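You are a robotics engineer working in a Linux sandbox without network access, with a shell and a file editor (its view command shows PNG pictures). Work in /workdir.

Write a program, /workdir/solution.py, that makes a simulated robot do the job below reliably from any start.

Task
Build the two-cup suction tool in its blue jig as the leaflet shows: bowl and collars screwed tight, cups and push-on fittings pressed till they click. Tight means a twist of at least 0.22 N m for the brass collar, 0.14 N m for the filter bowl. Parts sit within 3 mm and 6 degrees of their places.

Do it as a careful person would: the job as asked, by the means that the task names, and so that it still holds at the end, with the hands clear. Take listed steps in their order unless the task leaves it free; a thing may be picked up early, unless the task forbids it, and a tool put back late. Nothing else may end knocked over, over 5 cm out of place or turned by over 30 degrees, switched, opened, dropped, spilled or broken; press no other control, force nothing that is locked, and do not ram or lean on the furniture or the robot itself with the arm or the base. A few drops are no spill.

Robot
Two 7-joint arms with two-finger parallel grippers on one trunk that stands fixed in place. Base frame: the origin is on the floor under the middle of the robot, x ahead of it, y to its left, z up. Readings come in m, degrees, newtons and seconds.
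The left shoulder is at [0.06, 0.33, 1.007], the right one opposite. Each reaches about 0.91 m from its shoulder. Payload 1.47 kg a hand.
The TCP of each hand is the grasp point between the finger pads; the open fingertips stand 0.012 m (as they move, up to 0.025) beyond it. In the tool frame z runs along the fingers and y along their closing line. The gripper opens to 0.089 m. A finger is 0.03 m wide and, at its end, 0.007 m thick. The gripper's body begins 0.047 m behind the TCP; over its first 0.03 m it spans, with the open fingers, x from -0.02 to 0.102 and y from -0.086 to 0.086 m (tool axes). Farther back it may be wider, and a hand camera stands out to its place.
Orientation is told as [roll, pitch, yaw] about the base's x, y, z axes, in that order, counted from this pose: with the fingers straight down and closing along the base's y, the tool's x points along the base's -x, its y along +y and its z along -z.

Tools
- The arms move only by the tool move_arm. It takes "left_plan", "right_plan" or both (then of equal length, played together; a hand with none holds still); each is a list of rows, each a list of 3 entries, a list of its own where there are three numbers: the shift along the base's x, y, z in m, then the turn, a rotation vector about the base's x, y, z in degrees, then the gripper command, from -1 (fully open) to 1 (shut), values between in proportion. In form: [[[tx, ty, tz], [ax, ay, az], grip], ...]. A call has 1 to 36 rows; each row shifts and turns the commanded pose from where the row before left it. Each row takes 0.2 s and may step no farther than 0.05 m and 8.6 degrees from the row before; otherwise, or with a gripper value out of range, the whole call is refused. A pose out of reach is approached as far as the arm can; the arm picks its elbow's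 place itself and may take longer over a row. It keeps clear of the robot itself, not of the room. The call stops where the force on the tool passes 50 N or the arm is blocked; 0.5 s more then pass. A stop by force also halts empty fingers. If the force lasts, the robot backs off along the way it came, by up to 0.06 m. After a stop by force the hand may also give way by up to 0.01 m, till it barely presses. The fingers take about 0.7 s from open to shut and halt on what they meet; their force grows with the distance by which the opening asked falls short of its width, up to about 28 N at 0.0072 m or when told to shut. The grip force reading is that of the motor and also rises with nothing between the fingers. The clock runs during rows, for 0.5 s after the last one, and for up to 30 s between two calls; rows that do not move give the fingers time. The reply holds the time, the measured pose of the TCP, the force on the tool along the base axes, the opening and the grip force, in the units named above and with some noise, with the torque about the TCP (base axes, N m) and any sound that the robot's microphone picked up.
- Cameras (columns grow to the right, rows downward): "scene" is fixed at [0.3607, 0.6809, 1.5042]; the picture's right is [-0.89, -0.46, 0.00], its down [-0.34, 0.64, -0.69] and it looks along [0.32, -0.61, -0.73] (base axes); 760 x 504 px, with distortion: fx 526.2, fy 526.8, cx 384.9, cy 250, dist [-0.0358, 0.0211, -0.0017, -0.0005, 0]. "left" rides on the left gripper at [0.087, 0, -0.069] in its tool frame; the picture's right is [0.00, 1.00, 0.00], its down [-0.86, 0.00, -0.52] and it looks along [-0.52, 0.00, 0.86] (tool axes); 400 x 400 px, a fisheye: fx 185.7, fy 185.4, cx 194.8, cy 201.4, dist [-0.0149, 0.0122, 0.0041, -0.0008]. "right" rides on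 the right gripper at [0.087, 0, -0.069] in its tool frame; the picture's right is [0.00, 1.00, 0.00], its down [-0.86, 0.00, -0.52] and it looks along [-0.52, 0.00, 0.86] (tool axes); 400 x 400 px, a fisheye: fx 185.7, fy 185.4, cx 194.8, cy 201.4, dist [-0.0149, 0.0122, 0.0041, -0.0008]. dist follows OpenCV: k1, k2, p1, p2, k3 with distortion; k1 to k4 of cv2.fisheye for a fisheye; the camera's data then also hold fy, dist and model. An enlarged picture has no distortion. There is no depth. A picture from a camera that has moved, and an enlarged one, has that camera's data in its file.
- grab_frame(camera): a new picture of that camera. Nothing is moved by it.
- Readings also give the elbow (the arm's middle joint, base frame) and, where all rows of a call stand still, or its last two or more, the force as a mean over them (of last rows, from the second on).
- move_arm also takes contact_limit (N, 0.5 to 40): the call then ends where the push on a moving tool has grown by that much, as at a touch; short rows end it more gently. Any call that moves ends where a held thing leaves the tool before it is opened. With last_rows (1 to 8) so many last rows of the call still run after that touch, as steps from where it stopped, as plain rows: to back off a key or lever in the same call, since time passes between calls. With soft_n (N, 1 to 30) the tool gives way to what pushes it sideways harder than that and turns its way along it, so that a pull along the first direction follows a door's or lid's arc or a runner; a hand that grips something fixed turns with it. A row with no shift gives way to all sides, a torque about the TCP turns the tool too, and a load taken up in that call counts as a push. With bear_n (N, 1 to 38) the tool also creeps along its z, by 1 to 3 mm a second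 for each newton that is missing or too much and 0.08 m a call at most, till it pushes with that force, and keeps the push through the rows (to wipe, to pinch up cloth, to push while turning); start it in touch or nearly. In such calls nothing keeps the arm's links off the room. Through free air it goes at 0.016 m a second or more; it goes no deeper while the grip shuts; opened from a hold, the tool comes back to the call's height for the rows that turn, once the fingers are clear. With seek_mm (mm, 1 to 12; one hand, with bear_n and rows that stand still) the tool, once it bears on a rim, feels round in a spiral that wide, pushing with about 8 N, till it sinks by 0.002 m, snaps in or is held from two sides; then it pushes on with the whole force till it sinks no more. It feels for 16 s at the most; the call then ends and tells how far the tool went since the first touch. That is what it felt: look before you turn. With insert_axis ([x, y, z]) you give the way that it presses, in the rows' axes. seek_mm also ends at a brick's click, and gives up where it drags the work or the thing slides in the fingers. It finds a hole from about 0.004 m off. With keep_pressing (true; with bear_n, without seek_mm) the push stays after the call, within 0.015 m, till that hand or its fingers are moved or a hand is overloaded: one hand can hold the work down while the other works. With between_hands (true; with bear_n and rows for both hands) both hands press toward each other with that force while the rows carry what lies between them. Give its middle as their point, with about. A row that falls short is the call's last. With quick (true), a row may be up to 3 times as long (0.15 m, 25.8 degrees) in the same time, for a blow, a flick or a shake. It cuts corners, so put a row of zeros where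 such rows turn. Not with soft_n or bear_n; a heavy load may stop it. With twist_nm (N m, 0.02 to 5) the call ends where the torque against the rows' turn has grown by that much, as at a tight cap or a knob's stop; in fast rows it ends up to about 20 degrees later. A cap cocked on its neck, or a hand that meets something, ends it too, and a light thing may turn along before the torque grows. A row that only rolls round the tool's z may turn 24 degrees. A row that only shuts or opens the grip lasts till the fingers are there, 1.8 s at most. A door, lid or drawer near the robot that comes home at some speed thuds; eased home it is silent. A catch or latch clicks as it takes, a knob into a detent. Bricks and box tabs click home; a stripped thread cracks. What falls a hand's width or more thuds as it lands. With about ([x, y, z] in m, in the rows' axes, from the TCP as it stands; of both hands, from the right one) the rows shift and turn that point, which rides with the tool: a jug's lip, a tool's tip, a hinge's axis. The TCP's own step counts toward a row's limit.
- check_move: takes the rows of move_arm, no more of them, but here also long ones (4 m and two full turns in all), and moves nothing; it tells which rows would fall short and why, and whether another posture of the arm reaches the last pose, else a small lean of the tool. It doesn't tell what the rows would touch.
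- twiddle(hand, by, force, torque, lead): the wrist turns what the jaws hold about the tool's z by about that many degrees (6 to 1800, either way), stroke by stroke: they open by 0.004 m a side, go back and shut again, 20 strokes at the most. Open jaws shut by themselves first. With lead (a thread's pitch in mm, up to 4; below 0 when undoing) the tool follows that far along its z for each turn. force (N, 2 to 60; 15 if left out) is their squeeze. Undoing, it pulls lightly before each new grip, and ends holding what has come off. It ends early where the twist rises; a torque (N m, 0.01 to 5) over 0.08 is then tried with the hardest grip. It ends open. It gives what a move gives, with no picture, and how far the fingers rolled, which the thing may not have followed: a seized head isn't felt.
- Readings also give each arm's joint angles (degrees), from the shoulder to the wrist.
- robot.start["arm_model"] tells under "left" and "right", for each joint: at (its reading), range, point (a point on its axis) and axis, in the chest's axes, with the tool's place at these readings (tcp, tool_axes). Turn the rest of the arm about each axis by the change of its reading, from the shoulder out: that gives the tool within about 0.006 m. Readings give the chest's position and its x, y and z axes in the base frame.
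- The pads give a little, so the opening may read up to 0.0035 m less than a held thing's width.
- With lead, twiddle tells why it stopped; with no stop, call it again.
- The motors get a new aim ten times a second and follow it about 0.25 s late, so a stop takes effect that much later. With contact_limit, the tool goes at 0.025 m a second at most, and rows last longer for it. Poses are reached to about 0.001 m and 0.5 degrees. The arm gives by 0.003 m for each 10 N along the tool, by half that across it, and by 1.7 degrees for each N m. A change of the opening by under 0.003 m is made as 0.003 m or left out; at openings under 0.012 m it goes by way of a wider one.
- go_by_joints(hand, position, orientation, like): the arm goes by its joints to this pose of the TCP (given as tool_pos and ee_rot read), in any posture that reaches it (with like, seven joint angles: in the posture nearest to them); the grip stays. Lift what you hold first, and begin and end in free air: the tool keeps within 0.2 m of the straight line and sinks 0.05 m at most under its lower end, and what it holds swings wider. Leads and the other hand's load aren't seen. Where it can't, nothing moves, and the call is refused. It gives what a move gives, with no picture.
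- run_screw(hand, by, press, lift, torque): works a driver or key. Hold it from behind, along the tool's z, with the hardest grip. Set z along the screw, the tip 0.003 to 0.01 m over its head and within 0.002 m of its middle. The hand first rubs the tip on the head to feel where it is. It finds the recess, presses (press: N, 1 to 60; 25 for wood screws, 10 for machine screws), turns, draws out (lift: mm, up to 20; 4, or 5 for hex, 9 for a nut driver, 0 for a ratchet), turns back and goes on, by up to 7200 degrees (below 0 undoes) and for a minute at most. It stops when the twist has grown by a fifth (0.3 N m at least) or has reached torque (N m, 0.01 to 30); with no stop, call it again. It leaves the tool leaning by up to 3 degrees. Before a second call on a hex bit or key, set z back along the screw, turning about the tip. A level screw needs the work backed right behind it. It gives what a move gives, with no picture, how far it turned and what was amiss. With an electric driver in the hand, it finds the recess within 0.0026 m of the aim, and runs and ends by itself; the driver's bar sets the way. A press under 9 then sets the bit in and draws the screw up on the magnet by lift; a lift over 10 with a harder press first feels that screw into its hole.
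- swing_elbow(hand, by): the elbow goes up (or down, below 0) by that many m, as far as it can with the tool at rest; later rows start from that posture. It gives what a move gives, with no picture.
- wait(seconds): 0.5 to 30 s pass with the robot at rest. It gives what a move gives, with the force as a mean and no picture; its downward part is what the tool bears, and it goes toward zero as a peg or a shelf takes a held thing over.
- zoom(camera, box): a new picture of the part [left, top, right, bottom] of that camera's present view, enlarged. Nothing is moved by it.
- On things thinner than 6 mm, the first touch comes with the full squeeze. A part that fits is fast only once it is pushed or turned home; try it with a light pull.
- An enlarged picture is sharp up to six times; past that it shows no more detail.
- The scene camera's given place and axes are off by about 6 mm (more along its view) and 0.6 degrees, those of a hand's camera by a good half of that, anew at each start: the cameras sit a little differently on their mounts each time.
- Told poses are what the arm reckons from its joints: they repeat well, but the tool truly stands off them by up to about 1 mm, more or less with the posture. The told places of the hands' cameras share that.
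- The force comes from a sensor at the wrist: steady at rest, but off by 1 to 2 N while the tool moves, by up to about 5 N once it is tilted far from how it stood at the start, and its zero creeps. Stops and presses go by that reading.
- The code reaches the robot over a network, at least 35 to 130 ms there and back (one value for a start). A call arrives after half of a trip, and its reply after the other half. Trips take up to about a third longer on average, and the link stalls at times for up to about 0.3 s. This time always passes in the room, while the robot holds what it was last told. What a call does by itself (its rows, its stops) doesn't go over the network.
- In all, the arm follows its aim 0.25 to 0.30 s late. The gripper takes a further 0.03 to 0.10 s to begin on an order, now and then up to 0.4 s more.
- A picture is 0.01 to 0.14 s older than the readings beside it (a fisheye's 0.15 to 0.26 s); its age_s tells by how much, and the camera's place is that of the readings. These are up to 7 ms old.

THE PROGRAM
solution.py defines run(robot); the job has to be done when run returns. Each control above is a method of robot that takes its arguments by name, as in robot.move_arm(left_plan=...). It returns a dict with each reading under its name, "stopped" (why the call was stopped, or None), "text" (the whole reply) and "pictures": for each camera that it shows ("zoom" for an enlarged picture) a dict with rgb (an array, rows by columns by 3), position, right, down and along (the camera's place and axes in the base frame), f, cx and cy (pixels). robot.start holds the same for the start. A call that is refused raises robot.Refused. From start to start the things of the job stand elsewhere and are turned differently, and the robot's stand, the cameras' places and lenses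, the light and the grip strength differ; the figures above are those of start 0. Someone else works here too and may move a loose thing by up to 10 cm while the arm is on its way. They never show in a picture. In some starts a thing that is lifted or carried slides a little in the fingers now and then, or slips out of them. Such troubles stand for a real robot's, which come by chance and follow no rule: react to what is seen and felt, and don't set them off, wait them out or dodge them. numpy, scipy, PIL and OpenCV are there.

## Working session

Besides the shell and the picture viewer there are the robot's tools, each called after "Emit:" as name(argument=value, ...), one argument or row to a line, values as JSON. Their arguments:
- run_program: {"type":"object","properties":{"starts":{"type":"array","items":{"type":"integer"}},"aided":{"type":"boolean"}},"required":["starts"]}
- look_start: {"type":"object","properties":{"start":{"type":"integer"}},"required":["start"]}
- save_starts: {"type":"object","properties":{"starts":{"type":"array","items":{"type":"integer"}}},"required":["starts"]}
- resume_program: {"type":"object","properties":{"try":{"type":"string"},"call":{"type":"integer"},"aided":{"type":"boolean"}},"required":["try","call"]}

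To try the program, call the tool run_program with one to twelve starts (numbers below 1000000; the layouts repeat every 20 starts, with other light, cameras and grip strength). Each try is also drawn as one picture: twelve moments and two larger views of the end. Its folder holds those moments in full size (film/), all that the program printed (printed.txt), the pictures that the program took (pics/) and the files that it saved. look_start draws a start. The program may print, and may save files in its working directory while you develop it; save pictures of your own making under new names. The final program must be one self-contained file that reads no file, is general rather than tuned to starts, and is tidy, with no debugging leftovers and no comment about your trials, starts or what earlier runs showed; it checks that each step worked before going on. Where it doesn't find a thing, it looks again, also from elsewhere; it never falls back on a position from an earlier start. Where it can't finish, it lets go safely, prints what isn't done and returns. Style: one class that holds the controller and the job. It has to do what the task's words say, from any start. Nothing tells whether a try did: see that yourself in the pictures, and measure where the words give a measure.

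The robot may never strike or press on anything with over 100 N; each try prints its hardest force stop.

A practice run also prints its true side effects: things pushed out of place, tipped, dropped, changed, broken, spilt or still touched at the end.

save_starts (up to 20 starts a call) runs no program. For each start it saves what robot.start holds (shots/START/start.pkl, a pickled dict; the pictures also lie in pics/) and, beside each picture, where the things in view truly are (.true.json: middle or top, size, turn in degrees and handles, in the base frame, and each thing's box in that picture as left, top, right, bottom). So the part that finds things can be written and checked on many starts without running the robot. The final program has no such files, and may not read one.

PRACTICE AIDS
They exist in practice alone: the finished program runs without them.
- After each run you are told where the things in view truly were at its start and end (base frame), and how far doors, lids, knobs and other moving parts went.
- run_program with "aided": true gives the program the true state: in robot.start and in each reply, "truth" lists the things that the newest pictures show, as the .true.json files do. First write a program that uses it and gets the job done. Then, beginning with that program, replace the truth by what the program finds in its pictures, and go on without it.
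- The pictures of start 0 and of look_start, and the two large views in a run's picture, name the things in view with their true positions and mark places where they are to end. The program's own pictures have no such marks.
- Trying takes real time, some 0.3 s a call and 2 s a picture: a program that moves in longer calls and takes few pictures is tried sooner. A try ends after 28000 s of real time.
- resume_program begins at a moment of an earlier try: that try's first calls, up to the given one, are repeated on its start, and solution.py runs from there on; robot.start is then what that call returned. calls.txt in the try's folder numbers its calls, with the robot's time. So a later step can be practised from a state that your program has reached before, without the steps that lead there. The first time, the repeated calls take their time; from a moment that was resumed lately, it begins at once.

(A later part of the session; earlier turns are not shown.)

```bash
cd /workdir/dev; cat src/p1_motion.py
```

```text
class Builder:
    """Drives both arms and their cameras through the job."""

    def __init__(self, robot):
        self.robot = robot
        self.now = robot.start
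        self.clicked = False
        self.last_seen = None
        self.errand = None
        self.shunned = []
        self.arms = {hand: self.describe_arm(hand) for hand in HANDS}
        self.table = Record(z=0.74, front=0.3, wall=-0.58)
        self.jig = None
        self.leaflet = None
        self.loose = []
        self.sought = set()
        self.steps = leaflet_steps()

    # ---- arms: readings and plain moves

    def describe_arm(self, hand):
        model, chest = self.robot.start["arm_model"][hand], np.array(self.now["chest position"])
        axes = np.array(model["axis"], float)
        points = np.array(model["point"]) + chest
        side = np.sign(points[0, 1])
        return Record(zero=np.radians(model["at"]), limits=np.radians(model["range"]).T,
                      points=points, axes=axes / np.linalg.norm(axes, axis=1)[:, None],
                      tcp=np.array(model["tcp"]) + chest, tool=np.array(model["tool_axes"]).T,
                      shoulder=points[0], rest=np.array([0.36, side * 0.39, 1.08, 180, 0]),
                      parked=False, yaw=180.0, way=UP, opening=OPEN, load=None, move=None, lens=None,
                      eye=np.zeros(6), jig=None, seat=None, tare=np.zeros((2, 3)))

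    def call(self, control, **arguments):
        reply = getattr(self.robot, control)(**arguments)
        if "left_tool_pos" in reply:
            self.now = reply
            self.clicked |= bool(re.search("heard:.*(snap|click)", reply["text"]))
        return reply

    def tool(self, hand):
        """The measured position and axes of the tool."""
        axes = Rotation.from_euler("xyz", self.now[hand + "_ee_rot"], degrees=True).as_matrix()
        return np.array(self.now[hand + "_tool_pos"]), axes * (-1, 1, -1)

    def pose(self, hand):
        """The measured pose, its yaw counted on from the last one asked for."""
        position, axes = self.tool(hand)
        yaw = self.arms[hand].yaw + wrap(heading(axes[:, 1]) - 90 - self.arms[hand].yaw)
        return np.array([*position, yaw, np.degrees(np.arctan2(axes[2, 0], -axes[2, 2]))])

    def joints(self, hand):
        return np.radians(self.now[hand + "_joint angles"])

    def width(self, hand):
        return self.now[hand + "_width"]

    def tare(self, hand):
        """Takes what the wrist of the resting hand reads as nothing."""
        self.arms[hand].tare = np.zeros((2, 3))
        self.arms[hand].tare = self.felt(hand, 0.5) @ self.tool(hand)[1]

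    def felt(self, hand, seconds=0.0):
        """Force and torque on the tool, after a wait."""
        if seconds:
            self.call("wait", seconds=seconds)
        reading = np.array([self.now[hand + "_force"], self.now[hand + "_moment"]])
        return reading - self.arms[hand].tare @ self.tool(hand)[1].T

    def play(self, hand, rows, **limits):
        """Plays rows of a shift and a turn; tells whether all of them ran."""
        command = 1 - 2 * self.arms[hand].opening / OPEN
        rows = [[[float(v) for v in shift], [float(v) for v in spin], float(command)]
                for shift, spin in rows]
        self.arms[hand].parked = False
        for first in range(0, len(rows), 36):
            if self.call("move_arm", **{hand + "_plan": rows[first:first + 36]}, **limits)["stopped"]:
                return False
        return True

    def rows(self, hand, poses):
        position, axes = self.tool(hand)
        places = np.vstack([position, poses[:, :3]])
        frames = np.concatenate([axes[None], attitude(poses)])
        spins = Rotation.from_matrix(frames[1:] @ frames[:-1].transpose(0, 2, 1))
        return list(zip(np.diff(places, axis=0), spins.as_rotvec(degrees=True)))

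    def move(self, hand, poses, settle=1, **limits):
        """Runs the tool through poses, one a row; tells whether it got to the last."""
        rows = self.rows(hand, poses) + [(np.zeros(3), np.zeros(3))] * settle
        done = self.play(hand, rows, **limits)
        if done:
            self.arms[hand].yaw = poses[-1, 3]
        else:
            nearest = np.abs(wrap(poses[:, 3] - self.pose(hand)[3])).argmin()
            self.arms[hand].yaw = poses[nearest, 3]
        return done

    def line(self, hand, goal, pace=0.04, **limits):
        return self.move(hand, between(self.pose(hand), goal, pace), **limits)

    def shift(self, hand, vector, pace=0.04, **limits):
        """Shifts the commanded pose, so that a push in force stays."""
        count = int(np.ceil(max(np.linalg.norm(vector) / pace, 1)))
        return self.play(hand, [(np.array(vector) / count, np.zeros(3))] * count, **limits)

    def grip(self, hand, opening):
        self.arms[hand].opening = float(np.clip(opening, 0, OPEN))
        self.shift(hand, np.zeros(3))

    # ---- arms: kinematics, clearance and travel

    def forward(self, hand, joints):
        """Tool position, tool axes, Jacobian and joint places for rows of joint angles."""
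        arm = self.arms[hand]
        frame, offset = np.tile(np.eye(3), (len(joints), 1, 1)), np.zeros((len(joints), 3))
        spins = Rotation.from_rotvec(((joints - arm.zero)[..., None] * arm.axes).reshape(-1, 3))
        spins = spins.as_matrix().reshape(-1, 7, 3, 3)
        axes, places = np.empty((2, len(joints), 7, 3))
        for i in range(7):
            axes[:, i], places[:, i] = frame @ arm.axes[i], frame @ arm.points[i] + offset
            frame = frame @ spins[:, i]
            offset = places[:, i] - frame @ arm.points[i]
        position = frame @ arm.tcp + offset
        jacobian = np.concatenate([np.cross(axes, position[:, None] - places), 0.3 * axes], 2)
        return position, frame @ arm.tool, jacobian.transpose(0, 2, 1), places

    def nearer(self, hand, joints, poses, straighten=0.0):
        """One least-norm step of the joints toward poses, and the miss before it."""
        position, axes, jacobian, _ = self.forward(hand, joints)
        spin = Rotation.from_matrix(attitude(poses) @ axes.transpose(0, 2, 1)).as_rotvec()
        miss = np.hstack([poses[:, :3] - position, 0.3 * spin])
        bias = -straighten * joints * (0, 0, 1, 0, 0, 0, 0)
        wanted = miss[..., None] - jacobian @ bias[..., None]
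        gram = jacobian @ jacobian.transpose(0, 2, 1) + 1e-4 * np.eye(6)
        step = bias + (jacobian.transpose(0, 2, 1) @ np.linalg.solve(gram, wanted))[..., 0]
        step /= np.maximum(np.abs(step).max(1, keepdims=True) / 0.6, 1)
        return joints + step, np.linalg.norm(miss, axis=1)

    def solve(self, hand, poses):
        """Elbow-up joint angles for poses, and their strain: infinite where out of reach."""
        joints = np.tile(np.radians(UPRIGHT_ARM), (len(poses), 1))
        position = self.forward(hand, joints[:1])[0][0]
        start = np.array([*position, 180, 0])
        for share in np.minimum(np.arange(1, 13) / 8, 1):
            joints, miss = self.nearer(hand, joints, start + share * (poses - start), 0.3)
        degrees = np.degrees(joints)
        strain = (np.maximum(70 - degrees[:, 3], 0) / 25) ** 2 + 2 * (degrees[:, 3] < 43) + (degrees[:, 2] / 50) ** 2
        strain += (degrees[:, 4] / 100) ** 2 + (np.maximum(np.abs(degrees[:, 6]) - 130, 0) / 40) ** 2
        return joints, np.where((miss < 0.002) & self.sound(hand, joints, 0.14), strain, np.inf)

    def follow(self, hand, joints, poses):
        """The joint angles that the arm takes through poses, or None if it cannot."""
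        joints, path = joints[None], []
        for pose in poses:
            for _ in range(6):
                joints, miss = self.nearer(hand, joints, pose[None])
                if miss[0] < 0.003:
                    break
            if miss[0] > 0.003 or (path and np.abs(joints[0] - path[-1]).max() > 0.7):
                return None
            path.append(joints[0])
        return np.array(path) if self.sound(hand, np.array(path), 0.04).all() else None

    def sound(self, hand, joints, spare):
        """Whether postures keep off the joints' limits and the arm's links off the room."""
        low, high = self.arms[hand].limits
        good = ((joints > low + spare) & (joints < high - spare)).all(1)
        good &= joints[:, 3] > np.radians(21) + spare / 2
        position, axes, _, places = self.forward(hand, joints)
        elbow, wrist, along = places[:, 3], places[:, 4], axes[..., 2]
        balls = [(elbow, 0.085), ((elbow + wrist) / 2, 0.08), (wrist, 0.085),
                 (position - 0.25 * along, 0.055), (position - 0.17 * along, 0.05)]
        solids = self.obstacles()
        good &= elbow[:, 1] > min(self.table.wall + ELBOW_ROOM, self.now[hand + "_elbow"][1] - 0.005)
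        for centre, radius in balls:
            good &= centre[:, 2] - radius > self.table.z + 0.01
            good &= centre[:, 1] - radius > self.table.wall + 0.04
            good &= self.gap(centre[:, None], solids, radius + 0.01) > radius
        return good

    def obstacles(self, without=()):
        """The solids of all that is known to stand on the table, with margins."""
        if self.jig is None:
            return [box((300, 1300), (-900, 900), (700, 930)), box((820, 1300), (-900, 900), (700, 1040))]
        bodies = [(self.jig, 0.0015), (self.leaflet, 0.01)]
        bodies += [(part, 0.0015) for part in self.mounted(without)] + [(part, 0.002) for part in self.loose]
        return [solid for body, margin in bodies if body and not any(body is other for other in without)
                for solid in solids_of(body, margin=margin)]

    def on_bar(self, site, foot):
        """The part of a site with its foot at a height above the bar."""
        return Record(kind=site.kind, position=self.jig.position + self.jig.axes @ (0, site.along, foot),
                      axes=self.jig.axes)

    def mounted(self, without=()):
        return [self.on_bar(site, site.foot) for sites in self.steps for site in sites
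                if site.foot is not None and not any(site is other for other in without)]

    @staticmethod
    def gap(clouds, solids, far):
        """The least distance from each cloud of points to any solid, up to far."""
        least = np.full(len(clouds), far, float)
        points = clouds.reshape(-1, 3)
        low, high = points.min(0), points.max(0)
        for solid in solids:
            reach = np.abs(solid.axes) @ solid.half + far
            if (solid.centre + reach < low).any() or (solid.centre - reach > high).any():
                continue
            near = np.flatnonzero(points[:, 2] < solid.centre[2] + reach[2])
            near = near[(np.abs(points[near, :2] - solid.centre[:2]) < reach[:2]).all(1)]
            if len(near):
                np.minimum.at(least, near // clouds.shape[1], distance(points[near], solid))
        return least

    def clearance(self, poses, points, without=(), far=0.015):
        """How far points that ride with the tool stay from the things on the table."""
        clouds = poses[:, None, :3] + points @ attitude(poses).transpose(0, 2, 1)
        return np.minimum(self.gap(clouds, self.obstacles(without), far), clouds[..., 2].min(1) - self.table.z)

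    def outline(self, hand):
        """Points on the hand and on what it holds."""
        points, load = hand_points(round(self.width(hand) / MM)), self.arms[hand].load
        return points if load is None else np.vstack([points, self.cargo(load)])

    @staticmethod
    def cargo(body):
        return np.vstack([skin(s, 0.007) for s in solids_of(body)])

    def skimming(self, start, goal, points):
        """The corner poses of the straight way from start to goal that stays lowest."""
        track = np.vstack([start, between(start, goal, 0.02)])
        track[:, 2], tight = min(start[2], goal[2]), np.arange(len(track))
        for _ in range(20):
            tight = tight[self.clearance(track[tight], points) < 0.0145]
            if not len(tight):
                break
            track[tight, 2] += 0.012
        levels = np.pad(track[:, 2], 1, mode="edge")
        levels = np.max([levels[:-2], levels[1:-1], levels[2:]], 0)
        levels[[0, -1]] = np.maximum(levels[[0, -1]], (start[2], goal[2]))
        track[:, 2] = np.minimum(np.maximum.accumulate(levels), np.maximum.accumulate(levels[::-1])[::-1])
        return [track[0], *track[1:-1][np.abs(np.diff(track[:, 2], 2)) > 1e-6], track[-1], goal]

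    def plain_ways(self, hand, start, goal, points):
        """Lists of corner poses from start to goal, the plainest first; a load is carried low."""
        shoulder = self.arms[hand].shoulder

        def drawn_in(pose, level):
            arm = pose[:2] - shoulder[:2]
            x, y = shoulder[:2] + arm * min(1, 0.55 / np.linalg.norm(arm))
            return np.array([max(x, self.table.front + 0.13) if self.arms[hand].load else x, y, level, pose[3], 0])

        def above(pose, level, backward):
            way = -attitude(pose)[:, 2] if backward else UP
            return pose + np.append(way * max(level - pose[2], 0) / way[2], (0, 0))

        if self.arms[hand].load:
            yield self.skimming(start, goal, points)
        levels = self.table.z + np.array([0.13, 0.17, 0.2, 0.23, 0.27, 0.34])
        levels = [max(start[2], goal[2]), *levels[levels > min(start[2], goal[2])]]
        for backward, level in product((False, True), levels):
            over_start, over_goal = above(start, level, backward), above(goal, level, backward)
            inner = [drawn_in(start, over_start[2]), drawn_in(goal, over_goal[2])]
            yield [over_start, over_goal, goal]
            yield [over_start, drawn_in((start + goal) / 2, max(over_start[2], over_goal[2])), over_goal, goal]
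            yield [over_start, *inner, over_goal, goal]
            yield [*inner, goal]

    def sidesteps(self, hand, pose, points):
        """Where an arm is too stretched to rise far from a pose: the best clear steps toward its shoulder."""
        if np.isfinite(self.solve(hand, raised(pose, 0.12)[None])[1][0]):
            return []
        inward = heading(self.arms[hand].shoulder - pose[:3])
        poses = np.array([raised(pose, 1, far * turn([0, 0, inward + angle])[:, 0] + up * UP)
                          for far, angle, up in product((0.06, 0.12), range(-75, 76, 15), (0, 0.025))])
        strain = self.solve(hand, raised(poses, 0.08))[1]
        room = np.array([self.clearance(between(pose, aside, 0.01), points).min() for aside in poses])
        costs = strain - 1000 * room
        return poses[np.argsort(costs)[:min(np.isfinite(costs).sum(), 2)]]

    def ways(self, hand, start, goal, points):
        yield from self.plain_ways(hand, start, goal, points)
        for aside in self.sidesteps(hand, start, points):
            yield from ([aside, *corners] for corners in self.plain_ways(hand, aside, goal, points))
        for aside in self.sidesteps(hand, goal, points):
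            yield from ([*corners, goal] for corners in self.plain_ways(hand, start, aside, points))

    def routes(self, hand, joints, start, goal, points):
        """The clear ways from start to goal as rows of poses; last those that are tight or swivel the elbow."""
        margin, awkward = min(0.012, self.clearance(np.array([start, goal]), points).min() - MM), []
        for corners in self.ways(hand, start, goal, points):
            legs = [(a, b) for a, b in zip([start] + corners, corners) if np.abs(a - b).max() > 1e-4]
            legs = legs or [(start, goal)]
            poses = np.vstack([np.vstack([between(a, b, 0.03 if self.arms[hand].load else 0.04), b]) for a, b in legs])
            room = min(self.clearance(between(a, b, 0.015, 6), points).min() for a, b in legs)
            path = self.follow(hand, joints, poses) if room >= min(margin, 0.005) else None
            if path is None or path[:, 3].min() < min(0.65, joints[3] - 0.06, path[-1, 3] - 0.06):
                continue
            if abs(joints[4]) < FLIPPED < abs(path[-1, 4]):
                continue
            if room >= margin and abs(path[-1, 2]) < 0.9:
                yield poses
            else:
                awkward.append((room, poses))
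        yield from (poses for _, poses in sorted(awkward, key=lambda way: -way[0]))

    def in_reach(self, hand, poses):
        """Asks the robot whether it would get through poses."""
        stride = -(-len(poses) // 36)
        rows = self.rows(hand, poses[::-stride][::-1])
        plan = [[shift.tolist(), spin.tolist(), 0] for shift, spin in rows]
        return "fall short" not in self.robot.check_move(**{hand + "_plan": plan})["text"]

    def travel(self, hand, goal, must=True):
        """Takes a hand through free air to a pose, with the other hand out of its way.

        From here on the jig stands where this hand last saw it: the arms differ by some millimetres.
        """
        self.park(HANDS[1 - HANDS.index(hand)])
        self.errand, self.jig = (hand, goal), self.arms[hand].jig or self.jig
        return self.run_to(hand, goal, must)

    def run_to(self, hand, goal, must=True):
        """Takes a hand to a pose by the first clear way; tells whether there was one."""
        self.unwind(hand)
        for poses in self.routes(hand, self.joints(hand), self.pose(hand), goal, self.outline(hand)):
            if self.in_reach(hand, poses):
                self.arms[hand].way = UP
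                if self.move(hand, poses, settle=2):
                    return True
                raise RuntimeError(f"the {hand} arm was stopped on its way: {self.now['stopped']}")
        if must:
            raise RuntimeError(f"the {hand} arm has no clear way")
        return False

    def square_up(self, hand):
        """Takes a hand that stands high above the table by its joints to its rest pose."""
        arm = self.arms[hand]
        posture = self.solve(hand, arm.rest[None])[0][0]
        if np.abs(self.joints(hand) - posture).max() > 0.2:
            self.call("go_by_joints", hand=hand, position=arm.rest[:3].tolist(),
                      orientation=[0, 0, 180], like=np.degrees(posture).tolist())
        arm.yaw = 180.0

    def unwind(self, hand):
        """Turns back the wrist of an empty hand if it has flipped over, and raises an elbow that has swivelled."""
        if abs(self.joints(hand)[4]) > FLIPPED and self.arms[hand].load is None:
            self.line(hand, raised(self.pose(hand), max(self.table.z + 0.3 - self.pose(hand)[2], 0)))
            if self.pose(hand)[2] > self.table.z + 0.24:
                with suppress(self.robot.Refused):
                    self.square_up(hand)
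        if abs(self.joints(hand)[2]) > 0.45 or self.now[hand + "_elbow"][1] < self.table.wall + ELBOW_ROOM + 0.02:
            self.call("swing_elbow", hand=hand, by=0.3)

    def park(self, hand):
        """Brings an arm to its rest pose, elbow up."""
        arm = self.arms[hand]
        if arm.parked:
            return
        x, y, z, yaw, _ = self.pose(hand)
        among_things = z < self.table.z + (0.29 if self.jig else 0.24) or x > 0.65
        if among_things and not self.run_to(hand, arm.rest, must=False):
            self.run_to(hand, np.array([min(x, 0.55), y, arm.rest[2], yaw, 0]))
        self.square_up(hand)
        arm.parked = True
```

```bash
cd /workdir/dev; cat src/p6_plan.py; cat src/x_log.py; cat mk.sh
```

```text
    # ---- planning: which hand takes a part, how, and where to

    def yaws(self, hand, point, first=0.0, spacing=15.0):
        """The yaws of a series that a wrist can take at a point."""
        least = heading(point - self.arms[hand].shoulder) + 15
        return np.arange(least + (first - least) % spacing, least + 330, spacing)

    def strain(self, hand, poses):
        """How hard it is for an arm to come down to poses, and how like they are to ones that went wrong."""
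        low, high = self.solve(hand, np.vstack([poses, raised(poses, HOVER + 0.02)]))[1].reshape(2, -1)
        alike = [(np.abs(poses - pose) < (0.06, 0.06, 1, 25, 12)).all(1)
                 for other, pose in self.shunned if other == hand]
        return np.maximum(low, high) + 2.5 * sum(alike)

    def way_out(self, pose):
        """The direction in which a hand leaves a pose: up, or back along its fingers from under the bar."""
        tips = pose[:3] + hand_points(40)[hand_points(40)[:, 2] > 0] @ attitude(pose).T
        bar = placed(BAR[:1], self.jig.position, self.jig.axes, 0.003)
        under = pose[2] < self.jig.position[2] - 0.01 and hidden(tips, pose[:3] + 10 * UP, bar).any()
        return -attitude(pose)[:, 2] if under else UP

    def crowding(self, pose, width, without=(), heights=(0, 0.012, 0.025, 0.04, 0.055, HOVER)):
        """How tight it is for a hand to come down to a pose: infinite where it would touch something."""
        points, way = hand_points(round(width / MM)), self.way_out(pose)
        poses = np.array([raised(pose, height, way) for height in heights])
        if self.clearance(poses[:1], points[::5], without, MM)[0] < 0:
            return np.inf
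        pads, rest = (self.clearance(poses, points[which], without).min()
                      for which in (points[:, 2] > -0.02, points[:, 2] <= -0.02))
        if pads < 0.0002 or rest < 0.0005:
            return np.inf
        return max(1 - pads / 0.006, 0) ** 2 + 3 * max(1 - rest / 0.012, 0) ** 2 + 8 * (rest < 0.003)

    @staticmethod
    def cheapest(options, extra, most=60):
        """The option that costs least with an extra that is slow to reckon, or None."""
        best = None
        for option in sorted((o for o in options if np.isfinite(o.cost)), key=lambda o: o.cost)[:most]:
            if best and option.cost >= best.cost:
                break
            option.cost += extra(option)
            if option.cost < (best.cost if best else np.inf):
                best = option
        return best

    def approach(self, grasp, part):
        """Chooses how far the fingers open for a grasp, and tells how tight that is."""
        for spare, cost in ((0.016, 0), (0.009, 1.5)):
            grasp.opening = grasp.width + spare
            cost += self.crowding(grasp.pose, grasp.opening, [part])
            if np.isfinite(cost):
                break
        return cost

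    def grasps(self, part, tipping=False, thorough=False):
        """The best grasp of a part for each hand, each tilt and, unless it stands on a round end, each side."""
        known, standing, found = KINDS[part.kind], on_round_end(part), []
        level = [axis for axis in range(2 if tipping else 3) if abs(part.axes[2, axis]) < 0.5]
        tilts = TIPPING_TILTS if tipping else STEEP_TILTS if thorough else TILTS
        for hand in HANDS:
            groups = []
            for axis, tilt in product(level[:1] if standing else level, tilts):
                yaws = self.yaws(hand, part.position, heading(part.axes[:, axis]) + 90, 15 if standing else 180)
                skews = SKEWS if thorough and not standing else (0,)
                options = [Record(**vars(pinch(part, yaw + skew, tilt, tipping, offset)), skew=skew)
                           for yaw, skew, offset in product(yaws, skews, OFFSETS if thorough else OFFSETS[:1])
                           if offset != BY_CORNER or (abs(skew) < 20 and (standing or axis == 2 or not known.round))]
                if tipping and abs(part.axes[2, 2]) < 0.5:
                    options = [o for o in options if o.normal[2] > 0.9 or (known.either_way and o.normal[2] < -0.9)]
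                for option in options:
                    option.hand, option.part = hand, part
                    option.cost = (max(-tilt, 0) / 45) ** 2 + (0 if tipping else (tilt / 35) ** 2) + 2 * (axis == 2)
                    option.cost += bool(option.offset[0]) + 2 * option.offset[1] + (option.offset == BY_CORNER)
                    option.cost += abs(option.skew) / 6
                groups.append(options)
            every = [option for options in groups for option in options]
            if every:
                for option, strain in zip(every, self.strain(hand, np.array([option.pose for option in every]))):
                    option.cost += strain
            found += [self.cheapest(options, lambda option: self.approach(option, part), 200) for options in groups]
        return list(filter(None, found))

    def site_poses(self, hand, site, grasp, spacing=15.0):
        """The poses at which a held part is let down on its site."""
        point, first = self.on_bar(site, site.rest).position, 0.0
        if not KINDS[site.kind].round:
            first, spacing = heading(self.jig.axes[:, 0]) + 90 * (abs(grasp.held.axes[1, 0]) > 0.5), 180
        return setting(grasp.held, grasp.normal, point, self.yaws(hand, point, first, spacing))

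    def letting_go(self, option, site, width):
        """Chooses how far above its site a part is let go, and tells what that costs."""
        slides = site.twist is None and site.entry - site.rest > 0.03
        costs = {}
        for drop in (0, 0.002, 0.008, 0.015, 0.022, 0.03) if slides else (0,):
            heights = np.arange(drop, max(site.entry - site.rest + 0.03, HOVER), 0.012)
            costs[drop] = 60 * drop + max(self.crowding(option.pose, width + spare, [site], heights)
                                          for spare in (0, 0.012))
            if costs[drop] < 60 * drop + 1:
                break
        option.drop = min(costs, key=costs.get)
        return costs[option.drop]

    def direct_move(self, part, site):
        """The best way to take an upright part straight to its site, or None."""
        def place(grasp):
            poses = self.site_poses(grasp.hand, site, grasp)
            options = [Record(pose=pose, cost=strain + abs(pose[3] - grasp.pose[3]) / 400)
                       for pose, strain in zip(poses, self.strain(grasp.hand, poses))]
            grasp.goal = self.cheapest(options, lambda option: self.letting_go(option, site, grasp.width))
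            return grasp.goal.cost if grasp.goal else np.inf

        return self.cheapest(self.grasps(part), place)

    def spots(self, part):
        """Free points on the table before and beside the jig, with what each costs."""
        x, y = np.meshgrid(np.arange(self.table.front + 0.055, self.jig.position[0] + 0.06, 0.015),
                           self.jig.position[1] + np.arange(-0.42, 0.42, 0.015))
        points = np.stack([x.ravel(), y.ravel(), np.full(x.size, self.table.z)], 1)
        room = self.gap(points[:, None] + 0.004 * UP, self.obstacles([part]), 0.075)
        costs = 4 * (1 - room / 0.075) ** 2 + 8 * points[:, 1] ** 2 + 4 * np.maximum(points[:, 0] - 0.6, 0)
        costs += 8 * np.maximum(1 - (points[:, 0] - self.table.front) / 0.16, 0) ** 2
        costs += 2 * np.linalg.norm(points - middle(part), axis=1)
        costs[room < KINDS[part.kind].girth.max() / 2 + 0.016] = np.inf
        chosen = []
        while np.isfinite(costs).any() and len(chosen) < 16:
            chosen.append((points[costs.argmin()], costs.min()))
            costs[np.linalg.norm(points - chosen[-1][0], axis=1) < 0.045] = np.inf
        return chosen

    def outlook(self, part, instead, site):
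        """What it would cost to get on with a part that rested elsewhere."""
        loose, self.loose = self.loose, [part] + [other for other in self.loose if other is not instead]
        if upright(part):
            costs = [move.cost for move in filter(None, [self.direct_move(part, site)])]
        else:
            later = 5 if abs(part.axes[2, 2]) < 0.5 else 15
            costs = [later + grasp.cost for grasp in self.grasps(part, True)]
        self.loose = loose
        return min(costs, default=40)

    def staging_move(self, grasps, site):
        """The best way to put a part down on the table, so that it can be got on with, or None."""
        options, outlooks = [], {}
        spots = self.spots(grasps[0].part) if grasps else []
        for grasp in sorted(grasps, key=lambda grasp: grasp.cost)[:5]:
            trials = [(index, yaw) for index, (point, _) in enumerate(spots)
                      for yaw in self.yaws(grasp.hand, point, spacing=20)]
            if not trials:
                continue
            indices, yaws = map(np.array, zip(*trials))
            poses = setting(grasp.held, grasp.normal, np.array([spots[i][0] for i in indices]), yaws)
            for index, pose, strain in zip(indices, poses, self.strain(grasp.hand, poses)):
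                result = in_room(grasp.held, pose[:3], attitude(pose))
                facing = 0 if KINDS[result.kind].either_way else 1 + result.axes[0, 2]
                cost = grasp.cost + spots[index][1] + strain + facing + abs(pose[3] - grasp.pose[3]) / 400
                options.append(Record(grasp=grasp, pose=pose, result=result, index=index, cost=cost))

        def extra(option):
            grasp, result = option.grasp, option.result
            cost = self.crowding(option.pose, grasp.width + 0.014, [grasp.part])
            key = (option.index, *np.round(result.axes[2]), 0 if on_round_end(result) else round(option.pose[3]))
            if np.isfinite(cost) and key not in outlooks:
                outlooks[key] = self.outlook(result, grasp.part, site) if len(outlooks) < 8 else np.inf
            return cost + outlooks.get(key, np.inf)

        best = self.cheapest(options, extra, 400)
        if best:
            best.grasp.goal, best.grasp.cost = best, best.cost
        return best and best.grasp

    def leanings(self, part):
        """The hands, yaws and tilts in which the shut fingertips best get near a part's top."""
        top, found = np.append(middle(part)[:2], top_of(solids_of(part)[0])), {}
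        for hand, aside in product(HANDS, ((0, 0, 0), (0.012, 0, 0), (0, 0.02, 0), (0, -0.02, 0))):
            poses = touching(top + aside, 0, self.yaws(hand, top, spacing=7.5), range(-40, 75, 5))
            for pose, strain in zip(poses, self.strain(hand, poses)):
                if np.isfinite(strain) and not np.isfinite(found.get((hand, *pose[3:]), np.inf)):
                    found[hand, pose[3], pose[4]] = strain + self.crowding(pose, 0, [part])
        return sorted((key for key in found if np.isfinite(found[key])), key=found.get)[:120]

    def shoving(self, part):
        """The best way to shove a part with the shut fingers toward where a hand can take it, or None."""
        points, solids, leanings = self.cargo(part), self.obstacles([part]), self.leanings(part)
        moves = []
        for far, angle in product((0.025, 0.05, 0.09), range(0, 360, 15) if leanings else ()):
            way = far * turn([0, 0, angle])[:, 0]
            room = self.gap(points + np.linspace(0, 1, 12)[:, None, None] * way, solids, 0.004)
            free = room.min() >= min(room[0], 0.002) - 0.0005 and room[-1] > 0.001
            if free and self.on_table(middle(part) + way, 0.05):
                beside = abs((middle(part) + way - self.jig.position) @ self.jig.axes[:, 1])
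                moves.append(Record(part=part, way=way, opening=0, cost=20 * far + 50 * max(0.24 - beside, 0)))

        def blocking(touch):
            poses = between(touch.pose, touch.end, 0.008)[::-1]
            cost = self.crowding(touch.pose, 0, [part]) + self.crowding(touch.end, 0, [part])
            free = np.isfinite(cost) and all(np.isfinite(self.crowding(pose, 0, [part], (0,))) for pose in poses)
            return cost if free else np.inf

        def extra(move):
            touches = []
            for hand in {key[0] for key in leanings}:
                poses = np.array([behind(points, unit(move.way), *key[1:], share) for key in leanings if key[0] == hand
                                  for share in (0.15, 0.45, 0.72)])
                ends = raised(poses, 1, move.way + GAP * unit(move.way))
                costs = np.maximum(self.strain(hand, poses), self.strain(hand, ends))
                costs += np.tile((0, 1, 3), len(poses) // 3)
                costs += 4 * (1 - np.abs(attitude(poses)[..., 1] @ unit(move.way)))
                touches += [Record(hand=hand, pose=pose, end=end, cost=cost)
                            for pose, end, cost in zip(poses, ends, costs)]
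            touch = self.cheapest(touches, blocking, 150)
            if touch is None:
                return np.inf
            move.hand, move.pose, move.end = touch.hand, touch.pose, touch.end
            moved_on = shifted(part, np.append(move.way / MM, (0, 0, 0)), part.position)
            loose, self.loose = self.loose, [other for other in self.loose if other is not part]
            outlook, self.loose = min([grasp.cost for grasp in self.grasps(moved_on)] + [20]), loose
            return touch.cost / 2 + outlook

        return self.cheapest(moves, extra, 80)

    def relocation(self, part, site):
        """The best way to bring a part as it rests to a better spot, or None."""
        grasps = self.grasps(part)
        if min((grasp.cost for grasp in grasps), default=np.inf) > 6:
            grasps = self.grasps(part, thorough=True)
        return self.staging_move(grasps, site) or self.shoving(part)

    def next_move(self, part, site):
        """The next transfer that brings a part nearer to its site, or None."""
        if leans(part):
            return self.relocation(part, site)
        best = self.direct_move(part, site) if upright(part) else self.staging_move(self.grasps(part, True), site)
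        if best and best.cost < (6 if upright(part) else 11):
            return best
        other = self.relocation(part, site)
        return other if other and (not best or other.cost < best.cost - 1) else best

    def look_ahead(self):
        """Marks the newly found parts that will be hard to get at once the steps before theirs are done."""
        loose, steps, self.steps = self.loose, self.steps, leaflet_steps()
        for sites in self.steps:
            for part in loose:
                if part.kind == sites[0].kind and not hasattr(part, "urgency"):
                    part.urgency = 3 * (min((grasp.cost for grasp in self.grasps(part)), default=np.inf) > 6)
            self.loose = [part for part in self.loose if part.kind != sites[0].kind]
            for site in sites:
                site.foot = site.seat
        self.loose, self.steps = loose, steps

    def stroke(self, site):
        """The hand and the row of poses with which a threaded part is turned farthest, or None."""
        part, options = self.on_bar(site, site.rest), []
        for hand, tilt in product(HANDS, TILTS):
            grasp = pinch(part, 0, tilt)
            poses = self.site_poses(hand, site, grasp, 10)[::-1]
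            strain = self.strain(hand, poses)
            options.append(Record(hand=hand, grasp=grasp, poses=poses, strain=strain,
                                  cost=20 / max((strain < 3).sum(), 1e-9) + abs(tilt) / 30))

        def shortening(option):
            heights = (site.seat - site.rest, 0, 0.02)
            free = [strain < 3 and self.crowding(pose, option.grasp.width + 0.01, [site], heights) < 2
                    for pose, strain in zip(option.poses, option.strain)]
            ends = np.flatnonzero(np.diff([False, *free, False])).reshape(-1, 2)
            first, last = max(ends, key=lambda end: end[1] - end[0], default=(0, 0))
            option.poses = option.poses[first:last]
            return 20 / (last - first) - 20 / len(np.flatnonzero(option.strain < 3)) if last - first > 3 else np.inf

        return self.cheapest(options, shortening)

    def push(self, site):
        """The hand and the pose with which the fingertips bear on a part's top, or None."""
        part, options = self.on_bar(site, site.foot), []
        block = solids_of(part)[0]
        for hand in HANDS:
            poses = touching(block.centre + block.half[2] * UP, site.tips, self.yaws(hand, part.position), TILTS)
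            options += [Record(hand=hand, pose=pose, cost=strain + (pose[4] / 20) ** 2 + 0.5 * self.arms[hand].parked
                               + abs(pose[3] - self.pose(hand)[3]) / 400)
                        for pose, strain in zip(poses, self.strain(hand, poses))]
        return self.cheapest(options, lambda option: self.crowding(option.pose, site.tips, [site]), 150)


import pickle, traceback, time as _time
np.set_printoptions(precision=3, suppress=True, linewidth=200)
NAMES={'guide bush':'bush','stem spring':'spring','stem sleeve':'sleeve','filter element':'filter','brass collar':'collar','bellows cup':'cup','filter bowl':'bowl','vacuum sensor':'sensor','vacuum ejector':'ejector','bronze silencer':'silencer'}
class Logged(Builder):
    def __init__(self, robot):
        self.log = []; self.truth = robot.start.get('truth'); self.notes = open('notes.txt', 'w'); self.states = {}
        outer = self
        class Proxy:
            start = robot.start; Refused = robot.Refused
            def __getattr__(s, name):
                def f(**k):
                    r = getattr(robot, name)(**k)
                    if r.get('pictures'): outer.truth = r.get('truth')
                    outer.calls += 1
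                    if r.get('stopped') and not any(w in r['stopped'] for w in ('torque grew', 'push', 'force on the tool changed')): outer.note('STOP', r['stopped'][:150])
                    h = [l for l in r['text'].splitlines() if 'heard' in l]
                    if h: outer.note('HEARD', h)
                    h = [l for l in r['text'].splitlines() if 'leant' in l]
                    if h: outer.note('LEANT', h, r.get('left_joint angles'), r.get('right_joint angles'), r.get('left_elbow'), r.get('right_elbow'))
                    return r
                return f
        self.calls = 0
        super().__init__(Proxy())
    def note(self, *a):
        print(self.calls, round(self.now['time']), *[round(x, 3) if isinstance(x, float) else x for x in a], file=self.notes, flush=True)
    def state(self):
        return pickle.dumps({k: getattr(self, k, None) for k in ('arms', 'table', 'jig', 'leaflet', 'loose', 'steps', 'last_seen', 'clicked', 'sought', 'errand', 'shunned')})
    def view(self, hand, picture):
        pic = dict(picture); pic['rgb'] = cv2.imencode('.png', pic['rgb'])[1]
        tag = [f.name for f in traceback.extract_stack() if f.name not in ('view', 'zoom')][-1]
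        lens = {h: self.arms[h].lens for h in HANDS}
        for h in HANDS: self.arms[h].lens = lens[h] and {k: v for k, v in lens[h].items() if k in ('f', 'cx', 'cy')}
        self.log.append(dict(tag=tag, hand=hand, pic=pic, tool=self.tool(hand), width=self.width(hand), truth=self.truth,
                             q=self.now[hand + '_joint angles'], call=self.calls, state=self.state(), time=self.now['time']))
        return super().view(hand, picture)
    def take_in(self, view):
        super().take_in(view)
        T = [t for t in self.truth or [] if t['name'] in NAMES]
        for p in self.loose:
            if p.weight and T and getattr(p, 'told', None) is not p.position:
                p.told = p.position
                t = min(T, key=lambda t: np.linalg.norm(middle(p) - t['centre'])); e = (middle(p) - t['centre']) / MM
                if np.linalg.norm(e) > 3.5 or NAMES[t['name']] != p.kind: self.note('MISFIND', len(self.log) - 1, p.kind, t['name'], e, p.quality, p.weight)
    def check_bar(self, view):
        super().check_bar(view)
        T = [t for t in self.truth or [] if t['name'] == 'tool bar']
        if T: self.note('barerr', ((self.jig.position - T[0]['centre']) / MM)[:2].round(1))
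    def check_load(self, hand, view):
        p = in_room(self.arms[hand].load, *view.tool)
        super().check_load(hand, view)
        T = [t for t in self.truth or [] if NAMES.get(t['name']) == p.kind]
        if T:
            t = min(T, key=lambda t: np.linalg.norm(middle(p) - t['centre'])); e = (t['centre'] - middle(p)) / MM @ view.tool[1]
            tilt = t['tilt'] - np.degrees(np.arccos(np.clip(p.axes[2, 2], -1, 1)))
            self.note('SLID' if np.linalg.norm(e) > 2.5 or abs(tilt) > 3 else 'inhand', len(self.log) - 1, e.round(1), round(tilt))
    def screw(self, site):
        super().screw(site); self.note('screwed', site.kind, [(t['centre'], t['tilt']) for t in self.truth or [] if NAMES.get(t['name']) == site.kind])
    def advance(self, sites):
        self.states[self.calls] = self.state(); self.note('advance', sites[0].kind, len(self.loose))
        return super().advance(sites)
    def hunt(self, kind):
        self.note('HUNT', kind, self.last_seen); r = None
        try: r = super().hunt(kind); return r
        finally: self.note('HUNTED', r, [(t['centre'], t['tilt']) for t in self.truth or [] if NAMES.get(t['name']) == kind])
    def save(self):
        pickle.dump(self.log, open('log.pkl', 'wb')); pickle.dump(self.states, open('states.pkl', 'wb'))
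cd /workdir/dev; python3 build.py ../solution.py p0_head.py p0b_kinds.py p1_motion.py p2_vision.py p3_look.py p4_find.py p5_parts.py p6_plan.py p7_act.py p8_job.py x_log.py x_res.py ${1:-x_run.py} && python3 -c "import ast;ast.parse(open('/workdir/solution.py').read())" && wc -l ../solution.py
```

```bash
cd /workdir; ls dev; ls runs | sed 's/_.*//' | uniq -c | tr '\n' ';'; du -sh runs; df -h . | tail -1; grep -l "left the tool\|left the fingers" dev/*.py
```

```text
a1.py
a2.py
a3.py
a4.py
a5.py
a6.py
a7.py
a8.py
base.py
build.py
cal.pkl
chk.py
cols.pkl
e1.py
e10.py
e2.py
e3.py
e4.py
e5.py
e6.py
e7.py
e8.py
e9.py
ed.py
final.py
final_065.py
final_070.py
hard1.pkl
hard2.pkl
hard3.pkl
hard4.pkl
held.pkl
kin.py
lay.pkl
leaf.pkl
leaflet.png
lint.py
logs.py
m.png
m1.png
m2.png
maps.py
mk.sh
mkfinal.py
mkres.py
mont.py
o0.txt
o1.txt
o2.txt
scenes0.png
scenes1.png
sheet.py
src
src_019
src_026
src_028
src_030
src_042
src_048
src_057
src_063
src_065
src_070
t1.py
t10.py
t11.py
t12.py
t13.py
t14.py
t15.py
t16.py
t17.py
t18.py
t19.py
t2.py
t20.py
t21.py
t22.py
t23.py
t24.py
t25.py
t26.py
t27.py
t28.py
t29.py
t3.py
t30.py
t31.py
t32.py
t33.py
t34.py
t35.py
t36.py
t37.py
t38.py
t39.py
t4.py
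t40.py
t41.py
t42.py
t43.py
t44.py
t45.py
t46.py
t47.py
t48.py
t49.py
t5.py
t50.py
t51.py
t52.py
t53.py
t54.py
t55.py
t56.py
t57.py
t58.py
t59.py
t6.py
t60.py
t61.py
t62.py
t63.py
t64.py
t65.py
t66.py
t67.py
t7.py
t70.py
t71.py
t72.py
t73.py
t74.py
t75.py
t8.py
t80.py
t81.py
t82.py
t83.py
t84.py
t85.py
t86.py
t9.py
ua.py
util.py
vt.py
world.pkl
      1 002;      1 003;      1 004;      1 005;      1 006;      1 007;      1 008;      1 009;      1 010;      1 011;      1 012;      3 013;      2 014;      1 015;     10 016;      3 017;      1 018;      9 019;      1 020;      1 021;      1 022;      1 023;      1 024;      1 025;     12 026;      1 027;     12 028;      1 029;     12 030;      1 033;      1 034;      1 035;      1 036;      1 037;      1 038;      1 039;      1 040;      1 041;     12 042;     12 043;      1 044;      4 045;      1 046;      1 047;     10 048;      1 049;      1 050;      1 051;      1 052;      1 053;      1 054;      1 055;      1 056;     12 057;      1 058;      1 059;      1 060;      1 061;      1 062;      1 063;     12 064;     12 065;      1 066;      8 067;      1 068;     12 069;     12 070;7.5G	runs
/dev/vda        252G  9.8G   72G  13% /
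dev/final.py
dev/final_065.py
dev/final_070.py
dev/t75.py
```

```bash
cd /workdir; cat dev/t75.py; cat dev/logs.py; cat dev/chk.py; cat dev/mkres.py; cat dev/src/x_res.py dev/src/x_run.py dev/src/x_chaos.py
```

```text
import glob,re,os,numpy as np
rows=[];n=0
for r in sorted(glob.glob('/workdir/runs/0[3-9]*')):
    if not os.path.exists(r+'/notes.txt') or not os.path.exists(r+'/solution.py'): continue
    src=open(r+'/solution.py').read(); tail=src[src.rindex('def run(robot)'):]
    if 'finish(Logged(robot))' not in tail: continue
    n+=1
    lines=open(r+'/notes.txt').read().splitlines()
    for i,l in enumerate(lines):
        if 'TROUBLE' in l and ('left the tool' in l or 'has left the fingers' in l):
            h=[x for x in lines[i:i+6] if ' HUNT ' in x]; d=[x for x in lines[i:i+40] if ' HUNTED ' in x]
            if not h or not d: continue
            p=np.array([float(x) for x in re.findall(r'-?\d+\.\d*',h[0])]); kind=h[0].split()[3]
            if len(p)<3: continue
            T=eval(d[0].split(None,4)[4]); 
            lost=any(t[0][2]<0.5 for t in T)
            ds=[np.linalg.norm(np.array(t[0][:2])-p[:2]) for t in T if t[0][2]<0.8]
            rows.append((round(p[2]-0.74,3),kind,round(min(ds),2) if ds else None,lost,r[-12:]))
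print(n,len(rows))
for r in sorted(rows,key=lambda r:r[0]): print(*r)
import pickle,cv2,numpy as np,glob,sys
def load(run):
    L=pickle.load(open(f'/workdir/runs/{run}/log.pkl','rb'))
    for l in L:
        if 'pic' in l and l['pic']['rgb'].ndim<3: l['pic']['rgb']=cv2.imdecode(l['pic']['rgb'],1)
    return L
def tile(ims,cols):
    h=max(i.shape[0] for i in ims); w=max(i.shape[1] for i in ims)
    M=np.zeros((h*((len(ims)+cols-1)//cols),w*cols,3),np.uint8)
    for i,im in enumerate(ims): M[i//cols*h:i//cols*h+im.shape[0],i%cols*w:i%cols*w+im.shape[1]]=im
    return M
def show(ims,cols,out='/workdir/dev/m.png'): cv2.imwrite(out,tile(ims,cols)[...,::-1])
import sys,re,glob
for r in sorted(glob.glob(f'/workdir/runs/{sys.argv[1]}_*')):
    print('==',r.split('/')[-1])
    for l in open(r+'/notes.txt'):
        if re.search(sys.argv[2] if len(sys.argv)>2 else 'CHAOS|TROUBLE|HUNTED False|Traceback|Error',l): print('  ',l.rstrip()[:150])
import sys,re
T={}
for a in sys.argv[1:]:
    run,call=a.split(':'); line=[l for l in open(f'/workdir/runs/{run}/calls.txt') if l.startswith(call+' ')][0]
    T[float(line.split()[1])]=(run,int(call))
open('src/x_e2.py','w').write(f'''
def run(robot):
    T={T!r}
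    b=resumed(robot,*T[min(T,key=lambda t:abs(t-robot.start['time']))])
    for arm in b.arms.values(): arm.way=getattr(arm,'way',UP)
    b.steps=b.steps[:{'' if False else 'next(i for i,s in enumerate(b.steps) if not all(x.done for x in s))+1'}]
    if len(b.steps)<10: b.check_seat=lambda:None
    finish(b)
''')
print(T)

def resumed(robot, run, call):
    s = int(run.split('start')[1])
    start = dict(robot.start)
    start.setdefault('arm_model', pickle.load(open(f'/workdir/shots/{s % 20}/start.pkl', 'rb'))['arm_model'])
    class R:
        Refused = robot.Refused
        def __getattr__(self, n): return getattr(robot, n)
    r = R(); r.start = start
    b = Logged(r); b.calls = call
    states = pickle.load(open(f'/workdir/runs/{run}/states.pkl', 'rb'))
    vars(b).update(pickle.loads(states[max(k for k in states if k <= call)]))
    first = pickle.loads(states[min(states)])['arms']
    for h, a in b.arms.items(): a.seat = getattr(a, 'seat', first[h].jig.position)
    return b

def finish(b):
    try: b.build()
    except Exception as e:
        b.note(traceback.format_exc()); print('FAILED', b.calls, repr(e)[:150])
    b.save()

def run(robot):
    finish(Logged(robot))

class Chaos(Logged):
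    def move(self, hand, poses, settle=1, **limits):
        arm = self.arms[hand]
        if not hasattr(self, 'rng'): self.rng = np.random.default_rng(int(self.now['left_tool_pos'][0] * 1e4 + self.now['right_tool_pos'][1] * 1e6) % 100000)
        if arm.load is None or settle != 2 or len(poses) < 8 or self.rng.random() > 0.15:
            return super().move(hand, poses, settle, **limits)
        k = int(self.rng.integers(1, min(len(poses), 34)))
        rows = self.rows(hand, poses)[:k + 2]; shut, wide = 1 - 2 * arm.opening / OPEN, max(1 - 2 * (arm.move.width + 0.012) / OPEN, -1)
        arm.parked = False
        self.call('move_arm', **{hand + '_plan': [[s.tolist(), t.tolist(), float(shut if i < k else wide)] for i, (s, t) in enumerate(rows)]})
        arm.yaw = poses[len(rows) - 1, 3]
        self.grip(hand, arm.opening); self.call('wait', seconds=1.5)
        self.robot.grab_frame(camera='scene')
        T = [t for t in self.truth if NAMES.get(t['name']) == arm.load.kind]
        t = min(T, key=lambda t: np.linalg.norm((t['centre'] - poses[k, :3])[:2]) + 10 * (t['centre'][2] > 0.8)) if T else None
        self.note('CHAOS', arm.load.kind, 'from', (poses[k, :3] - self.jig.position + (0, 0, 0.066)), 'to', t and ((t['centre'] - self.jig.position + (0, 0, 0.066)), t['tilt']))
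        self.now['stopped'] = 'chaos'
        return False

def run(robot):
    finish(Chaos(robot))
```

```bash
cd /workdir; python3 dev/t75.py; grep -h CHAOS runs/*/notes.txt | cut -c1-170 | wc -l;  grep -h CHAOS runs/*/notes.txt | cut -c1-170 | head -90
```

```text
60 30
0.049 ejector 0.03 False /043_start76
0.049 bowl 0.05 False 057_start107
0.05 silencer 0.05 False 069_start157
0.051 bowl None False /043_start71
0.051 bush 0.01 False 064_start114
0.051 cup 0.07 False 064_start114
0.052 silencer 0.01 False 057_start104
0.052 cup 0.0 False 064_start117
0.052 ejector 0.0 False 064_start119
0.053 spring 0.07 False /042_start67
0.056 ejector 0.03 False 057_start109
0.056 sleeve 0.13 False 064_start115
0.06 spring 0.02 False /042_start33
0.062 bush 0.04 False /042_start33
0.063 sensor 0.02 False /042_start65
0.063 ejector 0.01 False 069_start152
0.064 ejector 0.0 False /042_start66
0.064 bowl 0.04 False 069_start146
0.077 bush 0.06 False 057_start104
0.098 sleeve 0.05 False 069_start146
0.099 spring 0.1 False /043_start77
0.105 collar 0.02 False /043_start76
0.105 bush 0.02 False 069_start146
0.113 bowl 0.0 False /043_start82
0.127 sensor 0.03 False 057_start104
0.13 bush 0.04 False /042_start60
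0.192 sleeve 0.02 False 069_start204
0.193 cup 0.07 False /042_start65
0.194 spring 0.01 False 057_start100
0.197 sleeve 0.38 True 057_start101
68
136 214 CHAOS bowl from [-0.084 -0.208  0.073] to (array([-0.077, -0.202,  0.022]), 0)
186 292 CHAOS bowl from [-0.044 -0.08   0.145] to (array([-0.066,  0.027,  0.017]), 91)
319 546 CHAOS sensor from [-0.001  0.001  0.127] to (array([-0.   ,  0.001,  0.086]), 4)
86 145 CHAOS silencer from [-0.114  0.076  0.081] to (array([-0.122,  0.154,  0.009]), 91)
154 253 CHAOS bowl from [-0.109  0.052  0.064] to (array([-0.109,  0.046,  0.022]), 0)
313 583 CHAOS sensor from [-0.109  0.045  0.053] to (array([-0.092,  0.074,  0.012]), 90)
334 618 CHAOS sensor from [-0.103  0.034  0.053] to (array([-0.096,  0.002,  0.012]), 90)
356 663 CHAOS sensor from [-0.083 -0.327  0.053] to (array([-0.093, -0.291,  0.012]), 90)
407 760 CHAOS sensor from [-0.017 -0.074  0.205] to (array([-0.014, -0.084,  0.084]), 0)
210 359 CHAOS sensor from [-0.064 -0.201  0.106] to (array([-0.042, -0.217,  0.012]), 90)
293 488 CHAOS ejector from [-0.028 -0.282  0.076] to (array([-0.065, -0.343,  0.013]), 90)
376 611 CHAOS silencer from [-0.026 -0.308  0.073] to (array([-0.028, -0.319,  0.009]), 91)
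354 580 CHAOS silencer from [-0.073 -0.101  0.057] to (array([-0.076, -0.1  ,  0.014]), 0)
414 681 CHAOS silencer from [-0.059 -0.095  0.142] to (array([-0.09 , -0.069,  0.009]), 91)
553 884 CHAOS bush from [-0.151 -0.194  0.051] to (array([-0.169, -0.2  ,  0.008]), 0)
83 131 CHAOS filter from [-0.07   0.149  0.129] to (array([-0.09 ,  0.177,  0.009]), 90)
247 447 CHAOS sensor from [-0.158  0.088  0.077] to (array([-0.134,  0.111,  0.012]), 90)
84 128 CHAOS filter from [-0.001  0.071  0.181] to (array([0.108, 0.221, 0.015]), 0)
290 488 CHAOS ejector from [-0.108  0.059  0.053] to (array([-0.102,  0.079,  0.017]), 0)
504 812 CHAOS spring from [-0.046 -0.123  0.173] to (array([-0.061, -0.128,  0.009]), 90)
552 916 CHAOS spring from [-0.04   0.104  0.197] to (array([-0.097,  0.092,  0.009]), 90)
693 1203 CHAOS collar from [ 0.056 -0.219  0.052] to (array([ 0.053, -0.209,  0.006]), 0)
792 1424 CHAOS collar from [-0.013  0.139  0.206] to (array([-0.104,  0.447,  0.006]), 0)
959 1727 CHAOS cup from [-0.008 -0.117  0.263] to (array([-0.151,  0.24 ,  0.012]), 0)
191 332 CHAOS sensor from [ 0.105 -0.009  0.089] to (array([0.14 , 0.003, 0.012]), 90)
319 508 CHAOS ejector from [-0.131 -0.161  0.052] to (array([-0.12 , -0.145,  0.017]), 0)
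454 703 CHAOS bush from [-0.054  0.097  0.139] to (array([-0.062,  0.122,  0.008]), 0)
608 908 CHAOS spring from [-0.146 -0.19   0.055] to (array([-0.161, -0.199,  0.012]), 0)
102 158 CHAOS filter from [-0.078  0.055  0.083] to (array([-0.107,  0.05 ,  0.009]), 90)
294 470 CHAOS sensor from [-0.148  0.129  0.063] to (array([-0.155,  0.105,  0.012]), 90)
391 616 CHAOS ejector from [-0.07   0.007  0.093] to (array([-0.095,  0.077,  0.013]), 90)
449 720 CHAOS ejector from [-0.112 -0.044  0.076] to (array([-0.18 , -0.061,  0.013]), 90)
469 754 CHAOS ejector from [-0.113  0.062  0.052] to (array([-0.071,  0.077,  0.019]), 90)
583 927 CHAOS silencer from [-0.107 -0.175  0.063] to (array([-0.126, -0.178,  0.009]), 91)
620 988 CHAOS silencer from [-0.041 -0.022  0.155] to (array([-0.024, -0.04 ,  0.017]), 91)
134 222 CHAOS bowl from [0.    0.06  0.201] to (array([-0.395,  0.028, -0.718]), 180)
112 194 CHAOS filter from [0.   0.06 0.13] to (array([-0.  ,  0.06,  0.09]), 0)
238 449 CHAOS sensor from [-0.073 -0.343  0.05 ] to (array([-0.07 , -0.35 ,  0.012]), 90)
258 485 CHAOS sensor from [-0.112 -0.22   0.13 ] to (array([-0.273, -0.106, -0.728]), 90)
213 389 CHAOS sensor from [-0.079  0.017  0.087] to (array([-0.085,  0.037,  0.03 ]), 0)
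814 1417 CHAOS spring from [-0.001 -0.125  0.195] to (array([-0.139, -0.093,  0.012]), 0)
199 356 CHAOS sensor from [-0.101  0.049  0.073] to (array([-0.085,  0.087,  0.018]), 180)
275 452 CHAOS ejector from [ 0.07  -0.027  0.102] to (array([ 0.103, -0.012,  0.019]), 90)
473 739 CHAOS bush from [-0.093  0.248  0.051] to (array([-0.073,  0.264,  0.008]), 0)
599 930 CHAOS sleeve from [ 0.037 -0.246  0.055] to (array([ 0.056, -0.265,  0.013]), 0)
642 993 CHAOS collar from [-0.075  0.126  0.192] to (array([-0.044,  0.199,  0.006]), 0)
658 1018 CHAOS collar from [-0.055  0.175  0.131] to (array([-0.075,  0.184,  0.006]), 0)
892 1483 CHAOS cup from [-0.052  0.214  0.108] to (array([-0.051,  0.208,  0.012]), 0)
280 467 CHAOS ejector from [-0.107  0.055  0.052] to (array([-0.106,  0.074,  0.017]), 0)
429 674 CHAOS bush from [-0.056 -0.125  0.193] to None
530 832 CHAOS spring from [-0.107  0.061  0.055] to (array([-0.102,  0.019,  0.009]), 90)
595 960 CHAOS sleeve from [-0.001 -0.125  0.209] to (array([-0.212,  0.03 ,  0.013]), 0)
627 1013 CHAOS sleeve from [-0.083  0.12   0.112] to (array([-0.1  ,  0.097,  0.012]), 90)
133 219 CHAOS bowl from [-0.126 -0.075  0.063] to (array([-0.172, -0.018,  0.017]), 91)
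470 775 CHAOS bush from [-0.104 -0.192  0.063] to None
571 933 CHAOS sleeve from [-0.003  0.125  0.21 ] to (array([ 0.082, -0.186,  0.013]), 0)
401 632 CHAOS silencer from [-0.003 -0.059  0.145] to (array([ 0.002, -0.06 ,  0.108]), 0)
542 833 CHAOS spring from [-0.077 -0.126  0.196] to (array([ 0.05 , -0.258,  0.012]), 0)
102 161 CHAOS filter from [-0.091  0.058  0.059] to (array([-0.092,  0.065,  0.009]), 90)
164 266 CHAOS bowl from [-0.106  0.212  0.064] to (array([-0.117,  0.184,  0.017]), 91)
304 497 CHAOS sensor from [-0.123  0.078  0.062] to (array([-0.121,  0.027,  0.012]), 90)
602 947 CHAOS spring from [-0.077  0.123  0.167] to (array([-0.131,  0.157,  0.012]), 0)
618 970 CHAOS spring from [-0.083  0.129  0.101] to (array([-0.096,  0.138,  0.012]), 0)
664 1036 CHAOS spring from [-0.058 -0.126  0.197] to (array([-0.06 , -0.011,  0.009]), 90)
698 1111 CHAOS spring from [-0.11   0.091  0.054] to (array([-0.08 ,  0.055,  0.009]), 90)
84 131 CHAOS filter from [-0.075  0.061  0.132] to (array([-0.089,  0.11 ,  0.009]), 90)
405 655 CHAOS silencer from [-0.103 -0.202  0.13 ] to (array([-0.096, -0.218,  0.009]), 91)
750 1264 CHAOS collar from [-0.075 -0.125  0.192] to (array([-0.067, -0.205,  0.006]), 0)
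```

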